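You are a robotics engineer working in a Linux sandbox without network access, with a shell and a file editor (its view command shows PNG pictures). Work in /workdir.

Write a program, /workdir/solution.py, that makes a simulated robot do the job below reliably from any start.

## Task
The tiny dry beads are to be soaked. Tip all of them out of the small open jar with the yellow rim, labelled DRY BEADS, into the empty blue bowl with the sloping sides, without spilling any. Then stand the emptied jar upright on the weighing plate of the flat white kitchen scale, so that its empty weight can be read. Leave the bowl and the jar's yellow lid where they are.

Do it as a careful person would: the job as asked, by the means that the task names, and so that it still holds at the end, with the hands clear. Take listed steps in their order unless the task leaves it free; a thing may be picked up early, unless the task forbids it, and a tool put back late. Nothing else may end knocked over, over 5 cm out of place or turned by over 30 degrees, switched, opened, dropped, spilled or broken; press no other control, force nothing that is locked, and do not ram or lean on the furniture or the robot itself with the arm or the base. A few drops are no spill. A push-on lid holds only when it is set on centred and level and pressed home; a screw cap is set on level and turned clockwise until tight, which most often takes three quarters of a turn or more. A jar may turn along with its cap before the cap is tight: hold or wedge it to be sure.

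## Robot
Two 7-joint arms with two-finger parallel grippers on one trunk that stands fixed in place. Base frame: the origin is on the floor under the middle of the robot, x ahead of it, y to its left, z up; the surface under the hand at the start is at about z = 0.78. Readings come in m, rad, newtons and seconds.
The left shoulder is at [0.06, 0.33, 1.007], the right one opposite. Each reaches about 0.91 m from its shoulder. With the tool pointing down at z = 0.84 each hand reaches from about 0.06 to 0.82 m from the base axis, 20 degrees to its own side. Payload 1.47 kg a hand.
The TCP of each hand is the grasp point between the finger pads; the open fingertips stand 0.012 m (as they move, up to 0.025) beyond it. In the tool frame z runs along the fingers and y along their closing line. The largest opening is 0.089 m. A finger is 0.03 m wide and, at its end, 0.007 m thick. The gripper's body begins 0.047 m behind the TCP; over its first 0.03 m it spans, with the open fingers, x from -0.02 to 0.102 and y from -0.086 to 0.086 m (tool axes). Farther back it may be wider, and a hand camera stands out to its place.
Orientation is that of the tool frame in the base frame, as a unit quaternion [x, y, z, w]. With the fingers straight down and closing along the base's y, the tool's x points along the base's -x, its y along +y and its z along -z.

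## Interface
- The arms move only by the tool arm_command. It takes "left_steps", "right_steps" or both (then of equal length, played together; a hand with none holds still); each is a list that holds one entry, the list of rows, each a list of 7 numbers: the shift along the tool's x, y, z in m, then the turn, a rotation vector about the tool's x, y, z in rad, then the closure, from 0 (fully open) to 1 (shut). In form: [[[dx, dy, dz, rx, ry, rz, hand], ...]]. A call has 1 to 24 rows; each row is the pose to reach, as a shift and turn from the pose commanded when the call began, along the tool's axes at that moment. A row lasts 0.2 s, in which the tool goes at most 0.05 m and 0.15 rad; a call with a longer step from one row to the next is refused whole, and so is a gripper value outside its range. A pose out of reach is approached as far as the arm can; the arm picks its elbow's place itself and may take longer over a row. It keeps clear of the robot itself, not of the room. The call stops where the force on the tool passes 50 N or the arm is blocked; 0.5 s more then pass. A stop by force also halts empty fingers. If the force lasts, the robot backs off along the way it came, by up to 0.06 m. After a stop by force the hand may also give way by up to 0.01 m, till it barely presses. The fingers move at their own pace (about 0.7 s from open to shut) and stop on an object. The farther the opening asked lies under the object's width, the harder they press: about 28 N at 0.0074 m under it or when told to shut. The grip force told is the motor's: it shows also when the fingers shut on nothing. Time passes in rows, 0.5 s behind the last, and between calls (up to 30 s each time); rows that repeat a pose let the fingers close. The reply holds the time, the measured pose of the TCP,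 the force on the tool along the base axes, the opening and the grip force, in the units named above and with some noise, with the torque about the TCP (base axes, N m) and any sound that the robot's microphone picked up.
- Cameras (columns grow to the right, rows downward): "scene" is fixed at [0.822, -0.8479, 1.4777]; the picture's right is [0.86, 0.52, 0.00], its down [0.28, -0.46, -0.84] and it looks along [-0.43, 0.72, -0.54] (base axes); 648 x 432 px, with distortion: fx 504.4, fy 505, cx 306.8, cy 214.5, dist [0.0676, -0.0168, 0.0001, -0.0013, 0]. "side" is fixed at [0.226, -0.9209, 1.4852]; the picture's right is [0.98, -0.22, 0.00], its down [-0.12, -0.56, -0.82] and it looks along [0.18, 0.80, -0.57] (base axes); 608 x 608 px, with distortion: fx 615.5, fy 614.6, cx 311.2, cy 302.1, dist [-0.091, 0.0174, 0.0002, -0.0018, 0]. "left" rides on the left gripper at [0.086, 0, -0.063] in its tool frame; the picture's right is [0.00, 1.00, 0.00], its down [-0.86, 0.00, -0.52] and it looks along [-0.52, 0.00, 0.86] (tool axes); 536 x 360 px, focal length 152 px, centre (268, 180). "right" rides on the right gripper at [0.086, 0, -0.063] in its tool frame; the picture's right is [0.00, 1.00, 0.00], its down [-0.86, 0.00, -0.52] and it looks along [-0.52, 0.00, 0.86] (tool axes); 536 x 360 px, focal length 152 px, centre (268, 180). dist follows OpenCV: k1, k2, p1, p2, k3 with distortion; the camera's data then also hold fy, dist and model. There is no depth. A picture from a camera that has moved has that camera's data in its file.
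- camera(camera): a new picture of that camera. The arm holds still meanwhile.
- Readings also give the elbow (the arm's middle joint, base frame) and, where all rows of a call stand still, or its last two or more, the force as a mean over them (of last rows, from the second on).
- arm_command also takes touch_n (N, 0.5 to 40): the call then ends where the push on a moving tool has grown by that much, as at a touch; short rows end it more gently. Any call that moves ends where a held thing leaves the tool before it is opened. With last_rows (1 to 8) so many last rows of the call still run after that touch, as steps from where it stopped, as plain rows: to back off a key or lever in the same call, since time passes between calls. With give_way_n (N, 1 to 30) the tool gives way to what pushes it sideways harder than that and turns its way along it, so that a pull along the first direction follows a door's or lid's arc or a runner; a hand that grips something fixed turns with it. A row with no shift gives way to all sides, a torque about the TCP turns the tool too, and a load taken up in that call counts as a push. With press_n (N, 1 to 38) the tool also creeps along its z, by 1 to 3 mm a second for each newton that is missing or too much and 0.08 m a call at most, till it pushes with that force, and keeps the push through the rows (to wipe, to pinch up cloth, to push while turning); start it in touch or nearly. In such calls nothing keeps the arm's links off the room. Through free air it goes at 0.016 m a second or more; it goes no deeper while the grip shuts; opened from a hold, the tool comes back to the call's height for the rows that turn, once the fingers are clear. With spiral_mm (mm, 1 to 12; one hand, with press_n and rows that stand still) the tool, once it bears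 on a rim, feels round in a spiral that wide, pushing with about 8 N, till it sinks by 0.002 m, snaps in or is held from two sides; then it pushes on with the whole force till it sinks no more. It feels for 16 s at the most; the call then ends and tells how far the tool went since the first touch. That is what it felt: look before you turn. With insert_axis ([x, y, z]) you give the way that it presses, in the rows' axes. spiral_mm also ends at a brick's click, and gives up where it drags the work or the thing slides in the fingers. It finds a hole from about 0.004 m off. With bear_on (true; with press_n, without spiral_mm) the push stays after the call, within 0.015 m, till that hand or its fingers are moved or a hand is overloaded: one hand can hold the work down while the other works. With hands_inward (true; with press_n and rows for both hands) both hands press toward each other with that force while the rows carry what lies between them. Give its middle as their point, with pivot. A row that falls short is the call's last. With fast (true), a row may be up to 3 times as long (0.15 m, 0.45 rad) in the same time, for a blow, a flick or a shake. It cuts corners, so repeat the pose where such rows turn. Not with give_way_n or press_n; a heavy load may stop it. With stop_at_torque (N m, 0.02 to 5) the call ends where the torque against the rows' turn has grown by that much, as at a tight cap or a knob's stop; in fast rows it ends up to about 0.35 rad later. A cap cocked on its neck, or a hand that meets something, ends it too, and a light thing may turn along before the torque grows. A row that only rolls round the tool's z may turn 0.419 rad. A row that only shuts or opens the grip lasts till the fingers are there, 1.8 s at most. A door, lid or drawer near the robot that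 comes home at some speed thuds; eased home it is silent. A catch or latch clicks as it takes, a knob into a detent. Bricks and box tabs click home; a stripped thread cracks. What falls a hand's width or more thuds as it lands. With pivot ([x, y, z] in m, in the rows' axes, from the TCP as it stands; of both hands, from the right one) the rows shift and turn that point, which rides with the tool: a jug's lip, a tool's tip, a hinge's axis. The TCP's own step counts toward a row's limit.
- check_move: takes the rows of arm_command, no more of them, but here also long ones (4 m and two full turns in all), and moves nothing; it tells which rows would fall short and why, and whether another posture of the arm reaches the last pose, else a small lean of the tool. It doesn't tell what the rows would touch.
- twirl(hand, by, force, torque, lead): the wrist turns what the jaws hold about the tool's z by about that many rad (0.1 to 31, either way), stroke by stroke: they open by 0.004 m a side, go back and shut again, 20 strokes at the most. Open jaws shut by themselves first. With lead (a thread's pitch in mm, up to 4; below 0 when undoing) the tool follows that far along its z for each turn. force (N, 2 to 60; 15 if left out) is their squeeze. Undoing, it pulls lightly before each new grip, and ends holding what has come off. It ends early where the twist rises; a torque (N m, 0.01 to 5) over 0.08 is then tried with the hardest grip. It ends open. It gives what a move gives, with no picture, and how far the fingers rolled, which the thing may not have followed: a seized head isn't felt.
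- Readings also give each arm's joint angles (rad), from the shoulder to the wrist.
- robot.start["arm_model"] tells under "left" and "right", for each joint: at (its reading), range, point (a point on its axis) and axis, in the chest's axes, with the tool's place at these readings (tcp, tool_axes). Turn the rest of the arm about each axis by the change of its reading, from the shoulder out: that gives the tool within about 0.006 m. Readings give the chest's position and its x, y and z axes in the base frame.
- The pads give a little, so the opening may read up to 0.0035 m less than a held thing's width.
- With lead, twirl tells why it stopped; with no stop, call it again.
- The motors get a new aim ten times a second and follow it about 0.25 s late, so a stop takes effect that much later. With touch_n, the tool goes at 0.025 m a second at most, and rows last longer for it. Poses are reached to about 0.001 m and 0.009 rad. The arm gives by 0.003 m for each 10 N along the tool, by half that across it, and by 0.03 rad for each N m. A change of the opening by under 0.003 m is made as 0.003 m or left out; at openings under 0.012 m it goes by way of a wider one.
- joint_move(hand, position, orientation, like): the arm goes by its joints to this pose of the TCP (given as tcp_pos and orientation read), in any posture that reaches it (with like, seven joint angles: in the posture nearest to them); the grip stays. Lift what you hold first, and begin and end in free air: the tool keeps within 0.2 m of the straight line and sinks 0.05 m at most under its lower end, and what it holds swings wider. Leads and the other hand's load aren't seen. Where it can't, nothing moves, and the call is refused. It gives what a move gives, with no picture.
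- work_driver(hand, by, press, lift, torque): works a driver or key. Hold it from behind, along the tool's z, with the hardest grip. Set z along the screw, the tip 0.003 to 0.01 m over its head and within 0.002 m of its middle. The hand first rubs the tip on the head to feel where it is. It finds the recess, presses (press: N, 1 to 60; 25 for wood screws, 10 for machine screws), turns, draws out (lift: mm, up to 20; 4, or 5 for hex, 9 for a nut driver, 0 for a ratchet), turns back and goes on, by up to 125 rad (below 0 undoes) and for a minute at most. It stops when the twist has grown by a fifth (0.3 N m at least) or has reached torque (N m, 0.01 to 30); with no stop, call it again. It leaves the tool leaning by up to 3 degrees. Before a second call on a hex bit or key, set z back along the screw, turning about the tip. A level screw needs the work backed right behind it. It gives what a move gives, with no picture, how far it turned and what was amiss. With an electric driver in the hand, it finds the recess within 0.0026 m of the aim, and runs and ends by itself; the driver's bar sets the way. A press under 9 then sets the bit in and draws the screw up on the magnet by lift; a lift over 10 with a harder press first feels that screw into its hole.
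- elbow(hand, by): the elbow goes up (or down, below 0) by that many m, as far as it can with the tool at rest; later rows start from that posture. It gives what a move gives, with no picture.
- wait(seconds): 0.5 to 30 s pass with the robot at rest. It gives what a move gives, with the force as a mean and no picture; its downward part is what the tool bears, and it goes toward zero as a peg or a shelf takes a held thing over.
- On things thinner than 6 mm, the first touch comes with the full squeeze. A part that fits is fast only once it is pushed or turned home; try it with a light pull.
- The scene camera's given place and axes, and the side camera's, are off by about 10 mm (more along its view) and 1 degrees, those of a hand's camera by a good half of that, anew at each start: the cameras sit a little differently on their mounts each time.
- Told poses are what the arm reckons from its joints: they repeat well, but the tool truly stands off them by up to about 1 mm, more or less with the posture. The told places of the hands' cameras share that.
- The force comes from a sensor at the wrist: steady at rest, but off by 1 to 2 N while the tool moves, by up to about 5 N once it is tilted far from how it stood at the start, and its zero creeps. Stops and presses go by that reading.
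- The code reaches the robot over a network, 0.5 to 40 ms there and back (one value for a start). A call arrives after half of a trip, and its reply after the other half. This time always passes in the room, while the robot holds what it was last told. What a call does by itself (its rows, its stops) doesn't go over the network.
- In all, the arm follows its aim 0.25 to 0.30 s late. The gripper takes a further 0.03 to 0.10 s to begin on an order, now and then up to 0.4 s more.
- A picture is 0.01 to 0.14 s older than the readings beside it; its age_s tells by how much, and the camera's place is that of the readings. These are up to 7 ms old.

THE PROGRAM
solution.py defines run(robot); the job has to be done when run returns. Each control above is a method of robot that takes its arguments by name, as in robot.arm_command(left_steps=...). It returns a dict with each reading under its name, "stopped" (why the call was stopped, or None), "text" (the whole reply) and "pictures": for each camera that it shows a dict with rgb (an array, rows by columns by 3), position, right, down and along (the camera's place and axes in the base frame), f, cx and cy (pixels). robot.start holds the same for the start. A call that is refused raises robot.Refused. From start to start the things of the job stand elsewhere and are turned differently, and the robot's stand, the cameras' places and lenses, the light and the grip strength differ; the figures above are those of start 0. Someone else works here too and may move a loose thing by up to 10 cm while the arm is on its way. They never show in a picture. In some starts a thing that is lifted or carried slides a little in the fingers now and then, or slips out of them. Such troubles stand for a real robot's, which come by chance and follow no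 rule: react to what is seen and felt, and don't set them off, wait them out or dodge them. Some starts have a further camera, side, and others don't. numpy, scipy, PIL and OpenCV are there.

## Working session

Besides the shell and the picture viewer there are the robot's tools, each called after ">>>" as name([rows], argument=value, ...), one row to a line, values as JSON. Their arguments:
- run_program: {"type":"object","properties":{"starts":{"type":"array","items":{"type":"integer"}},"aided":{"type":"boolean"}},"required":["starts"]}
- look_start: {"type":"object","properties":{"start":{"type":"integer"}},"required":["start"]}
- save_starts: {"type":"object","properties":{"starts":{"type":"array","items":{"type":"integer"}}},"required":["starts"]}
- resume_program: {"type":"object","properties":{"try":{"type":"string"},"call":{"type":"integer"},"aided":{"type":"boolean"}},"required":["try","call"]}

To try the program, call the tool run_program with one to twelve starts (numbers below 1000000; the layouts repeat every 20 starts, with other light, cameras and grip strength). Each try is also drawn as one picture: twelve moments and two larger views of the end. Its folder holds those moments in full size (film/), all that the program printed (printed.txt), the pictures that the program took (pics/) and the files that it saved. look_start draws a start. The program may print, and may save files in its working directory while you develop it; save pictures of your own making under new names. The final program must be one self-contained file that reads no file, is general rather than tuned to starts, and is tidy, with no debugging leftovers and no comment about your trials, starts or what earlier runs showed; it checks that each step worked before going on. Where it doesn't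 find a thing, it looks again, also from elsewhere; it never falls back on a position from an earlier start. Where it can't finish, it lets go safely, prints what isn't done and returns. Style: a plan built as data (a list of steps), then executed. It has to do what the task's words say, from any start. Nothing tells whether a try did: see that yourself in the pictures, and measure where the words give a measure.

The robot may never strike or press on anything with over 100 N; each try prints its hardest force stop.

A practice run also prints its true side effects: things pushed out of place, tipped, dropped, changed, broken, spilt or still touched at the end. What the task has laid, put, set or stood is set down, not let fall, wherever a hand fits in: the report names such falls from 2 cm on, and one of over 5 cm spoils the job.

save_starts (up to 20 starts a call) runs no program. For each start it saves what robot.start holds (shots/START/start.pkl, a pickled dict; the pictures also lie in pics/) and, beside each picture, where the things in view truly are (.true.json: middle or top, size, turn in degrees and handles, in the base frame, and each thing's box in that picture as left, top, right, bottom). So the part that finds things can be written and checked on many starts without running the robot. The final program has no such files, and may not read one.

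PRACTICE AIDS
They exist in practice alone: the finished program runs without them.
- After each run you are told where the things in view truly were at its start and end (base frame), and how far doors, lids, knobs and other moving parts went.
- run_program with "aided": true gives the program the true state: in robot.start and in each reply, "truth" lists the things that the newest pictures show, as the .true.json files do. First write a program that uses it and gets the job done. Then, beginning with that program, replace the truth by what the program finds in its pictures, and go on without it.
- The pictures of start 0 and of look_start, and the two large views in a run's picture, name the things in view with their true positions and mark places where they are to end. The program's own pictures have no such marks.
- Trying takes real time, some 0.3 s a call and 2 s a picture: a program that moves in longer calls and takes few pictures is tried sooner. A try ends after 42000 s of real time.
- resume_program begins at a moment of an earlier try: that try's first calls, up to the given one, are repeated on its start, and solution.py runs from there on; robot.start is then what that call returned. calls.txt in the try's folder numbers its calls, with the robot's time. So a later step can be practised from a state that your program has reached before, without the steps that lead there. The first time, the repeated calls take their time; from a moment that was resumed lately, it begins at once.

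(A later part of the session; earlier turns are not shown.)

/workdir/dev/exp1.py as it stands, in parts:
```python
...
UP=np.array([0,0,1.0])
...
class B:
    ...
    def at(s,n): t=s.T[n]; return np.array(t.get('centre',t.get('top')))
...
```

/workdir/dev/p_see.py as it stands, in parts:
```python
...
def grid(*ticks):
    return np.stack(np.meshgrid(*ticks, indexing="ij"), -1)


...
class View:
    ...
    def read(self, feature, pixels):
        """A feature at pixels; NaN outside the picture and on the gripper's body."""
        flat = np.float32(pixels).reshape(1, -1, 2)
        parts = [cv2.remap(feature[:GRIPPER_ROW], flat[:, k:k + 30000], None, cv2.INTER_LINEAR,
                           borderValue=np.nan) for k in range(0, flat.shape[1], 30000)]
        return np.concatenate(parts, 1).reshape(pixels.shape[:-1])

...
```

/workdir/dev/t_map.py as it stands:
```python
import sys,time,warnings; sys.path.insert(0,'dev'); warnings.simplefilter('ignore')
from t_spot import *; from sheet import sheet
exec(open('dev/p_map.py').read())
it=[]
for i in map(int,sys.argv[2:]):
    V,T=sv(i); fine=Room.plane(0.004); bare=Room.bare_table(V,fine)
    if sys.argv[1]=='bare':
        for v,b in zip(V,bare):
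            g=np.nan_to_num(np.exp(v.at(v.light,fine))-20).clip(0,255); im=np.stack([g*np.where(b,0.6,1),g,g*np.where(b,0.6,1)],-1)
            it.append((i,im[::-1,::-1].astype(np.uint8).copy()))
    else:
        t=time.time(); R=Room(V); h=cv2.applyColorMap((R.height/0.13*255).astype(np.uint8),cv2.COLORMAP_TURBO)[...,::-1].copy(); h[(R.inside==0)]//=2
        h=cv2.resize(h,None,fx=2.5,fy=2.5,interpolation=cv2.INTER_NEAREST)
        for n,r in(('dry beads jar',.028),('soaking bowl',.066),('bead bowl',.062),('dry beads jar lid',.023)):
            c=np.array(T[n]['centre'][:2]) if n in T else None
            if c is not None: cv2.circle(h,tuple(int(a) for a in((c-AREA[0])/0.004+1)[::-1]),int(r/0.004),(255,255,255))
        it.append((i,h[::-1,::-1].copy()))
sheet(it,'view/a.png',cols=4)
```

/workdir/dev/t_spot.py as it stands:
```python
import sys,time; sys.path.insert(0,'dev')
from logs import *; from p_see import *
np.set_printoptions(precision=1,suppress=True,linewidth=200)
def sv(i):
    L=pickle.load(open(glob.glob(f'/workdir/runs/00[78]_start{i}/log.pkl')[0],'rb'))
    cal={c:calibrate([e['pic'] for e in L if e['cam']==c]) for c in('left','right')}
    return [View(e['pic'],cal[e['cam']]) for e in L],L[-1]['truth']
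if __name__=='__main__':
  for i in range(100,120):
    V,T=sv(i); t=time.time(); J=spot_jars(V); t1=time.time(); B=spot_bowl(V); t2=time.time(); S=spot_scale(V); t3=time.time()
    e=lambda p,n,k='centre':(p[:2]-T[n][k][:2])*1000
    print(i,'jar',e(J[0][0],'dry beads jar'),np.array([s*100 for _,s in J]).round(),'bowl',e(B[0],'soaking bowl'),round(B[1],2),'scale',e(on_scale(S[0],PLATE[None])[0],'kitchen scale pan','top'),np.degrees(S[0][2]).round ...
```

View /workdir/view/a.png

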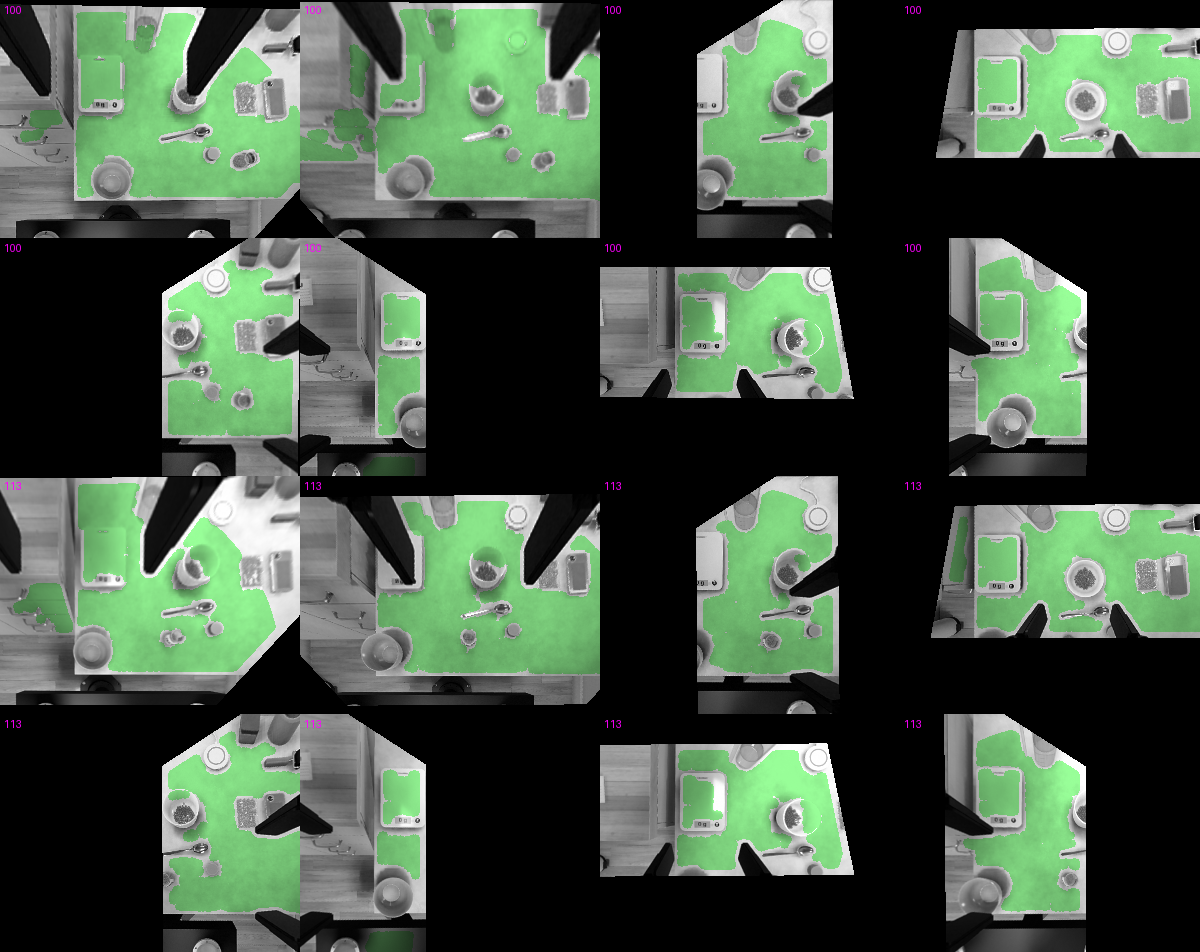

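```bash
cd /workdir && cat > dev/p_map.py <<'E'


class Room:
    """How high things may stand over the table. Space counts as filled unless two views show
    bare table behind it; beside the table only the robot's own space counts as free."""

    CELL, FINE = 0.01, 0.004
    TALLEST, OWN_SPACE = 0.13, 0.45

    def __init__(self, views):
        self.cells, fine = self.plane(self.CELL), self.plane(self.FINE)
        bare = [self.bare_table(view, fine) for view in views]
        labels, _ = ndimage.label(np.sum(bare, 0) >= 2)
        main = labels == 1 + np.argmax(np.bincount(labels.flat, minlength=2)[1:])
        top = np.zeros(main.shape, np.uint8)
        if main.any():
            cv2.fillConvexPoly(top, cv2.convexHull(cv2.findNonZero(np.uint8(main))), 1)
        self.inside = self.lookup(ndimage.distance_transform_edt(top, self.FINE), self.cells, self.FINE)
        levels = np.arange(self.CELL / 2, self.TALLEST, self.CELL)
        votes = 0
        for view, seen in zip(views, bare):
            rays = self.cells[:, :, None] + levels[:, None] * UP - view.origin
            behind = view.origin + rays * (TABLE - view.origin[2]) / rays[..., 2:]
            votes += self.lookup(seen & top, behind, self.FINE)
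        self.height = np.where(votes < 2, levels + self.CELL / 2, 0).max(-1)
        self.height[(self.inside < 0.03) & (self.cells[..., 0] < self.OWN_SPACE)] = 0

    @staticmethod
    def plane(step):
        return grid(*(np.arange(*span, step) for span in AREA.T), [TABLE])[:, :, 0]

    @staticmethod
    def lookup(image, points, step):
        index = np.rint((points[..., :2] - AREA[0]) / step).astype(int)
        return image[tuple(np.clip(index[..., k], 0, image.shape[k] - 1) for k in (0, 1))]

    @staticmethod
    def bare_table(view, plane):
        """Where a view shows wide stretches of plain, light grey."""
        light, *colours = (view.at(cv2.GaussianBlur(feature, (0, 0), 1.0), plane)
                           for feature in (view.light, view.yellow, view.blue, view.green))
        bend = np.abs(light - cv2.GaussianBlur(light, (0, 0), 1.5))
        grey = np.isfinite(bend) & (np.max(colours, 0) < 0.13)
        grey &= gap(plane, view.origin) < 1.8 * (view.origin[2] - TABLE)
        if not grey.any():
            return np.uint8(grey)
        plain = grey & (light > np.percentile(light[grey], 75) - 0.9)
        plain &= bend < np.clip(7 * np.median(bend[plain]), 0.008, 0.025)
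        return cv2.morphologyEx(np.uint8(plain), cv2.MORPH_OPEN, cv2.getStructuringElement(cv2.MORPH_ELLIPSE, (11, 11)))
E
sed -i 's/bare=Room.bare_table(V,fine)/bare=[Room.bare_table(v,fine) for v in V]/; s/cols=4/cols=5/' dev/t_map.py; python dev/t_map.py map $(seq 100 119)
```

```text
(no output)
```

View /workdir/view/a.png

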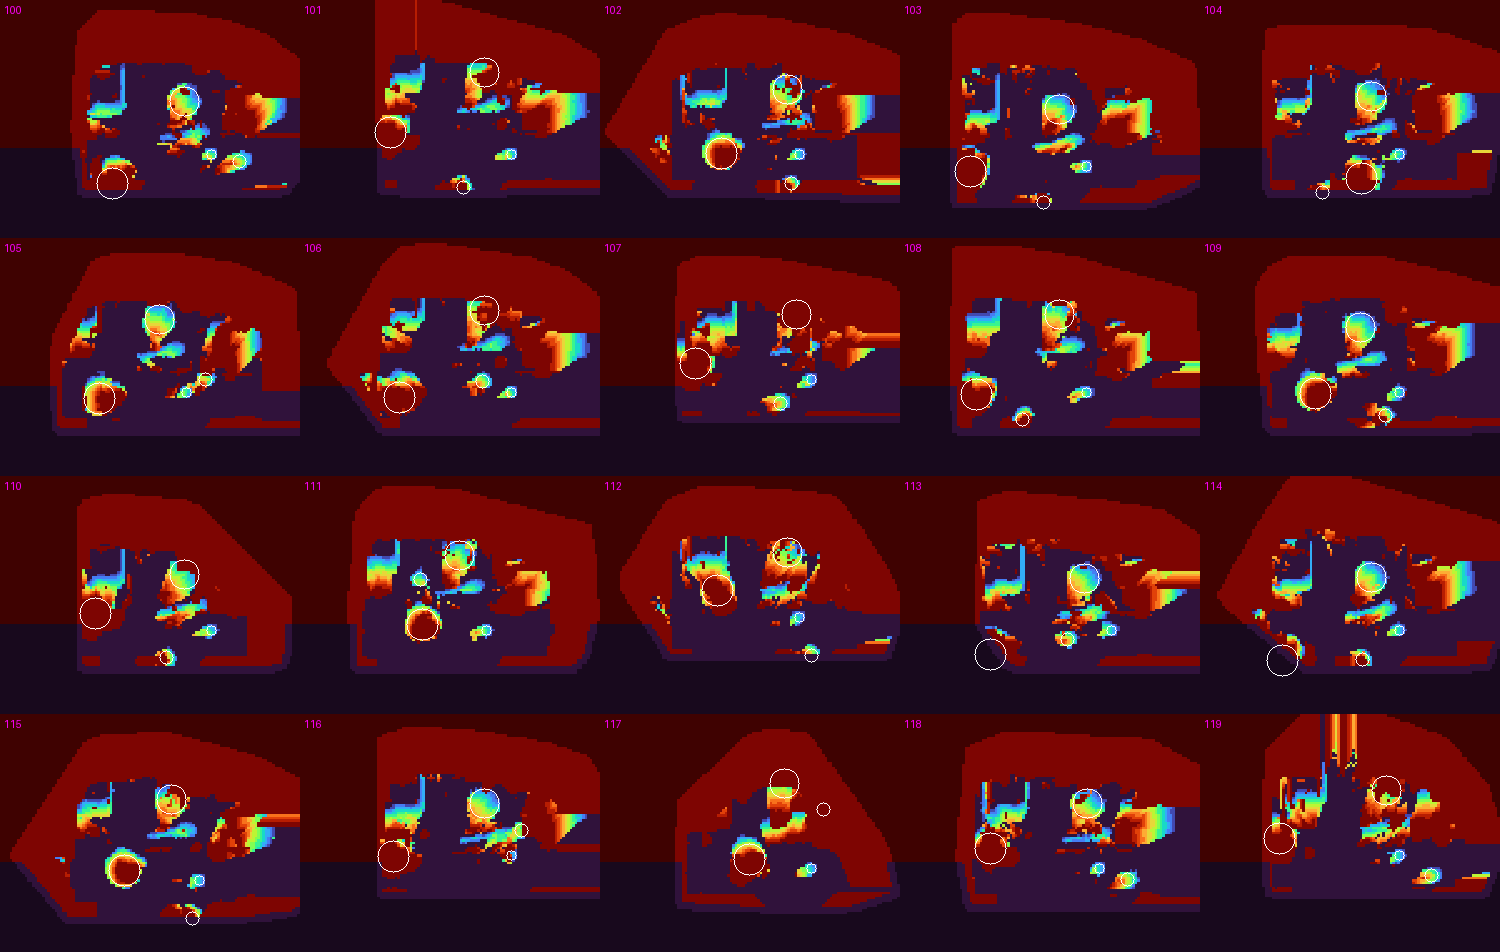

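```bash
cd /workdir && python - <<'E'
s=open('dev/p_map.py').read()
a=s.index('    def __init__'); z=s.index('    @staticmethod\n    def plane')
s=s[:a]+'''    def __init__(self, views):
        self.cells, fine = self.plane(self.CELL), self.plane(self.FINE)
        voxels = self.cells[:, :, None] + np.arange(0, self.TALLEST, self.CELL)[:, None] * UP
        bare = looked = 0
        for view in views:
            rays = voxels - view.origin
            behind = view.origin + rays * (TABLE - view.origin[2]) / rays[..., 2:]
            bare += self.lookup(self.bare_table(view, fine), behind, self.FINE)
            looked += np.isfinite(view.at(view.light, behind))
        filled = np.logical_and.accumulate(bare < np.where(looked > 3, 2, 1), -1)
        self.open_table = ndimage.distance_transform_edt(~filled[..., 0], self.CELL)
        labels, _ = ndimage.label(filled[..., 0] & (self.cells[..., 0] < self.OWN_SPACE))
        filled[np.isin(labels, labels[0])] = False
        self.height = filled.sum(-1) * self.CELL

'''+s[z:]
open('dev/p_map.py','w').write(s)
E
sed -i 's/R=Room(V);/R=Room(V[2:]);/; s/; h\[(R.inside==0)\]\/\/=2/; h[R.open_table>0.06]=90/' dev/t_map.py;  python dev/t_map.py map $(seq 100 119)
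```

```text
(no output)
```

View /workdir/view/a.png

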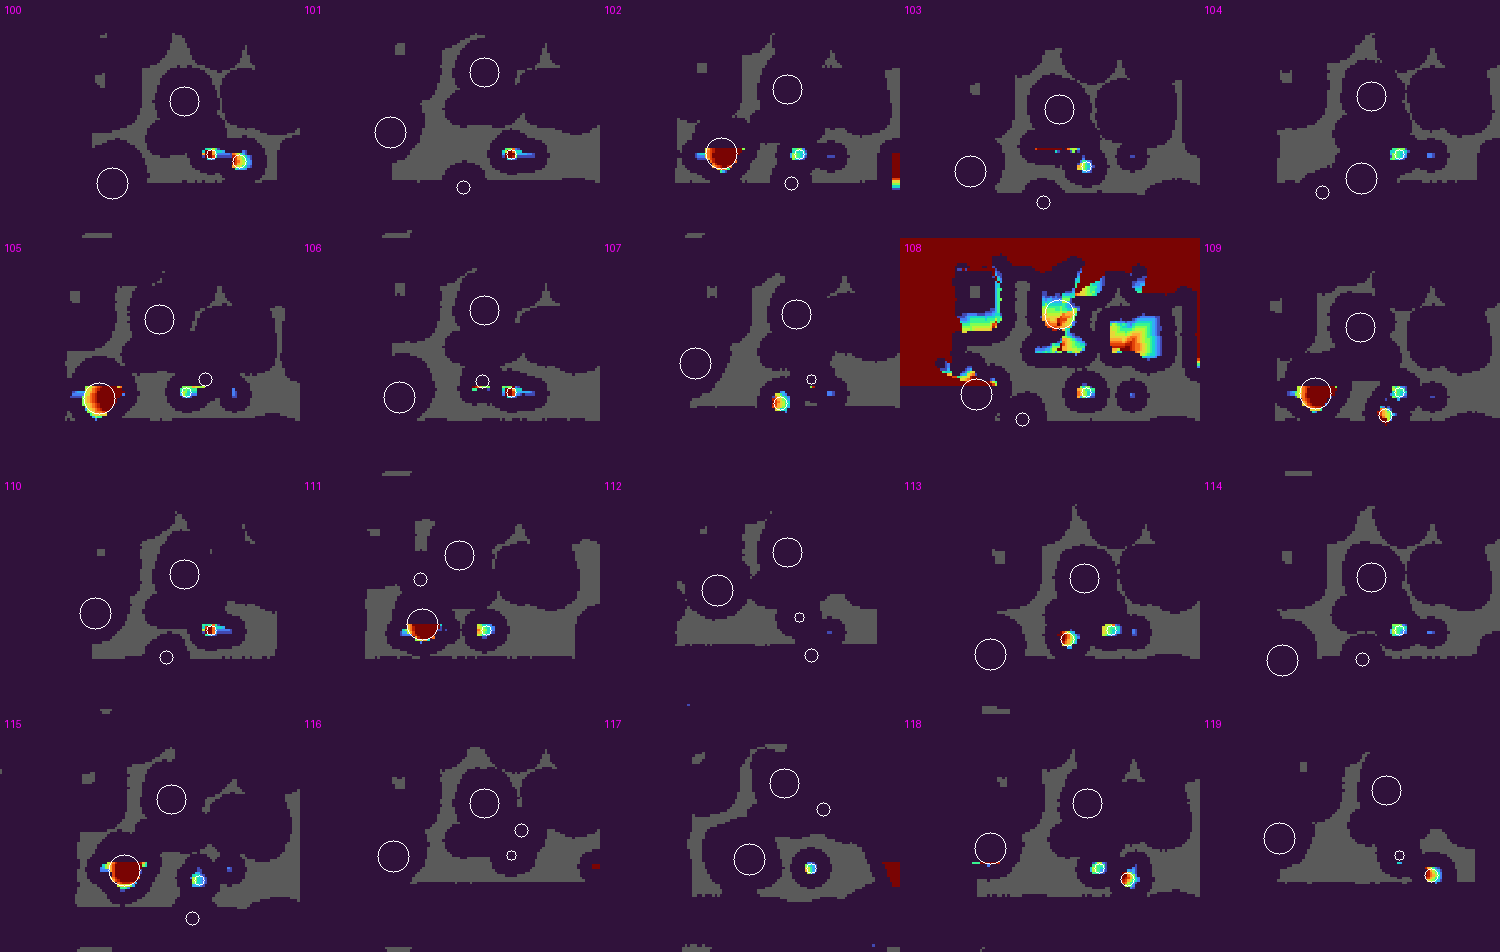

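```bash
cd /workdir && cat > dev/p_map.py <<'E'


class Room:
    """How high things may stand on the table: space is filled, from the table up, until the views
    show bare table behind it. Beside the table only the robot's own space counts as free."""

    CELL, FINE = 0.01, 0.004
    TALLEST, OWN_SPACE = 0.13, 0.45

    def __init__(self, views):
        self.cells, fine = self.plane(self.CELL), self.plane(self.FINE)
        voxels = self.cells[:, :, None] + np.arange(0, self.TALLEST, self.CELL)[:, None] * UP
        votes = 0
        for view in views:
            rays = voxels - view.origin
            behind = view.origin + rays * (TABLE - view.origin[2]) / rays[..., 2:]
            votes += self.lookup(self.judge(view, fine), behind, self.FINE)
        filled = np.logical_and.accumulate(votes <= 0, -1)
        self.open_table = ndimage.distance_transform_edt(~filled[..., 0], self.CELL)
        labels, _ = ndimage.label(filled[..., 0] & (self.cells[..., 0] < self.OWN_SPACE))
        filled[(labels > 0) & np.isin(labels, labels[0])] = False
        self.height = filled.sum(-1) * self.CELL

    @staticmethod
    def plane(step):
        return grid(*(np.arange(*span, step) for span in AREA.T), [TABLE])[:, :, 0]

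    @staticmethod
    def lookup(image, points, step):
        index = np.rint((points[..., :2] - AREA[0]) / step).astype(int)
        return image[tuple(np.clip(index[..., k], 0, image.shape[k] - 1) for k in (0, 1))]

    @staticmethod
    def judge(view, plane):
        """A view's votes: 3 on wide stretches of plain grey, -1 on other things, 0 where it can't tell."""
        light, *colours = (view.at(cv2.GaussianBlur(feature, (0, 0), 1.0), plane)
                           for feature in (view.light, view.yellow, view.blue, view.green))
        bend = np.abs(light - cv2.GaussianBlur(light, (0, 0), 1.5))
        shown = np.isfinite(bend) & (gap(plane, view.origin) < 1.8 * (view.origin[2] - TABLE))
        shown &= ~ndimage.binary_dilation(light < np.percentile(view.light, 75) - 1.0, iterations=3)
        grey = shown & (np.max(colours, 0) < 0.13)
        plain = grey & (bend < np.clip(7 * np.median(bend[grey]) if grey.any() else 0, 0.008, 0.025))
        disc = cv2.getStructuringElement(cv2.MORPH_ELLIPSE, (11, 11))
        return 4 * ndimage.binary_opening(plain, disc) - shown
E
python dev/t_map.py map $(seq 100 119)
```

```text
Traceback (most recent call last):
  File "/workdir/dev/t_map.py", line 6, in <module>
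    V,T=sv(i); fine=Room.plane(0.004); bare=[Room.bare_table(v,fine) for v in V]
                                             ^^^^^^^^^^^^^^^
AttributeError: type object 'Room' has no attribute 'bare_table'
```

View /workdir/view/a.png

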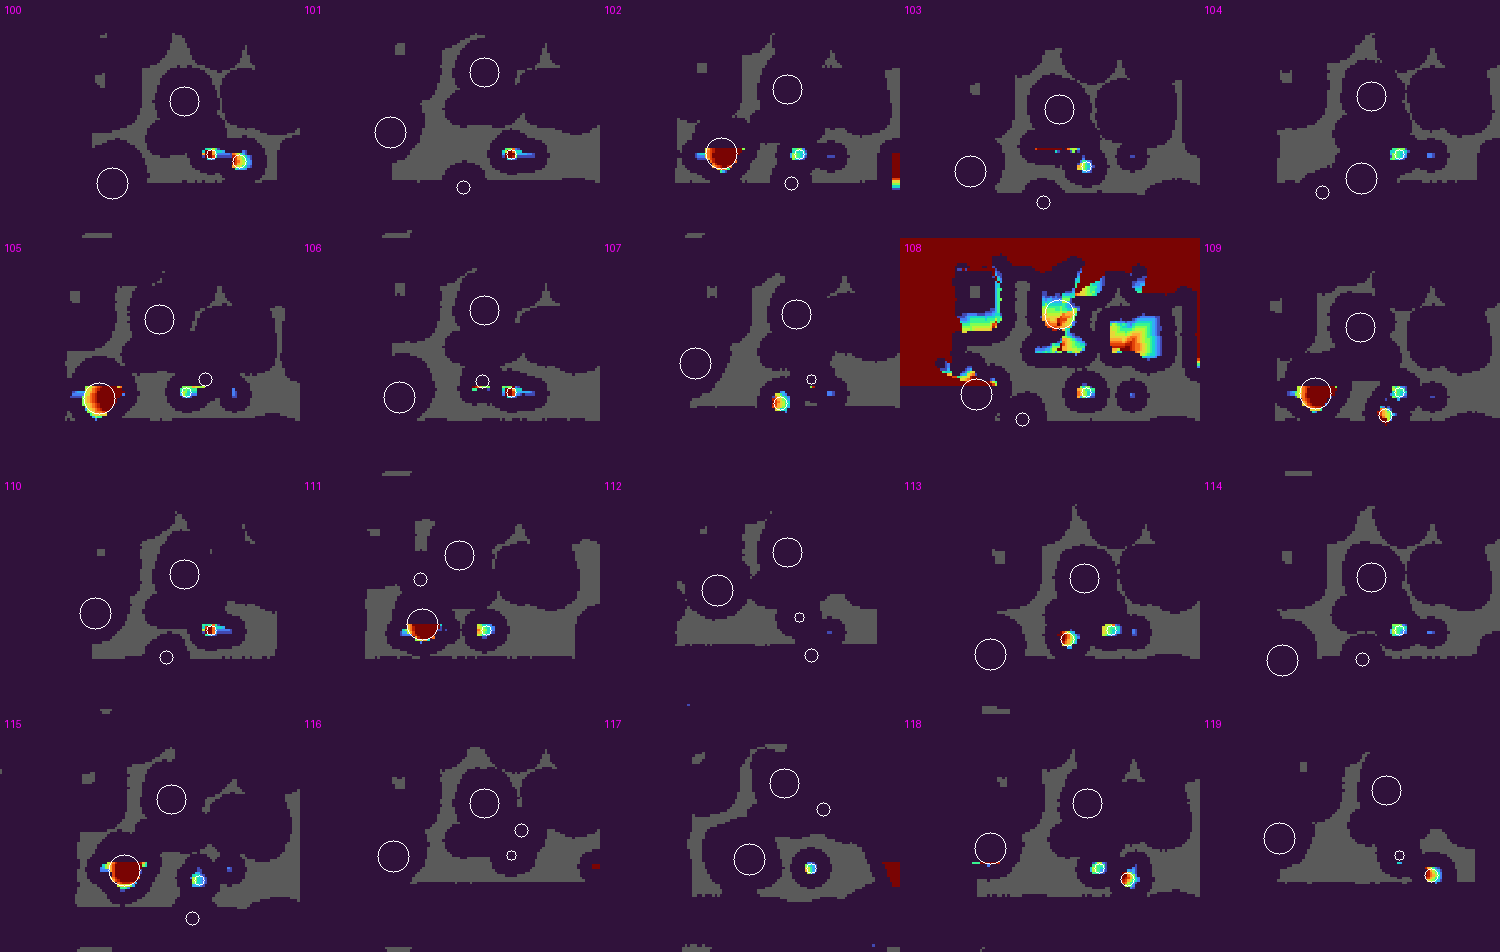

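```bash
cd /workdir && sed -i 's/Room.bare_table(v,fine)/Room.judge(v,fine)>0/; s/R=Room(V\[2:\]);/R=Room(V);/; s/fx=2.5,fy=2.5/fx=2,fy=2/; s/\/0.004+1/\/0.005+1/; s/int(r\/0.004)/int(r\/0.005)/' dev/t_map.py && python dev/t_map.py map $(seq 100 119) && echo ok
```

```text
ok
```

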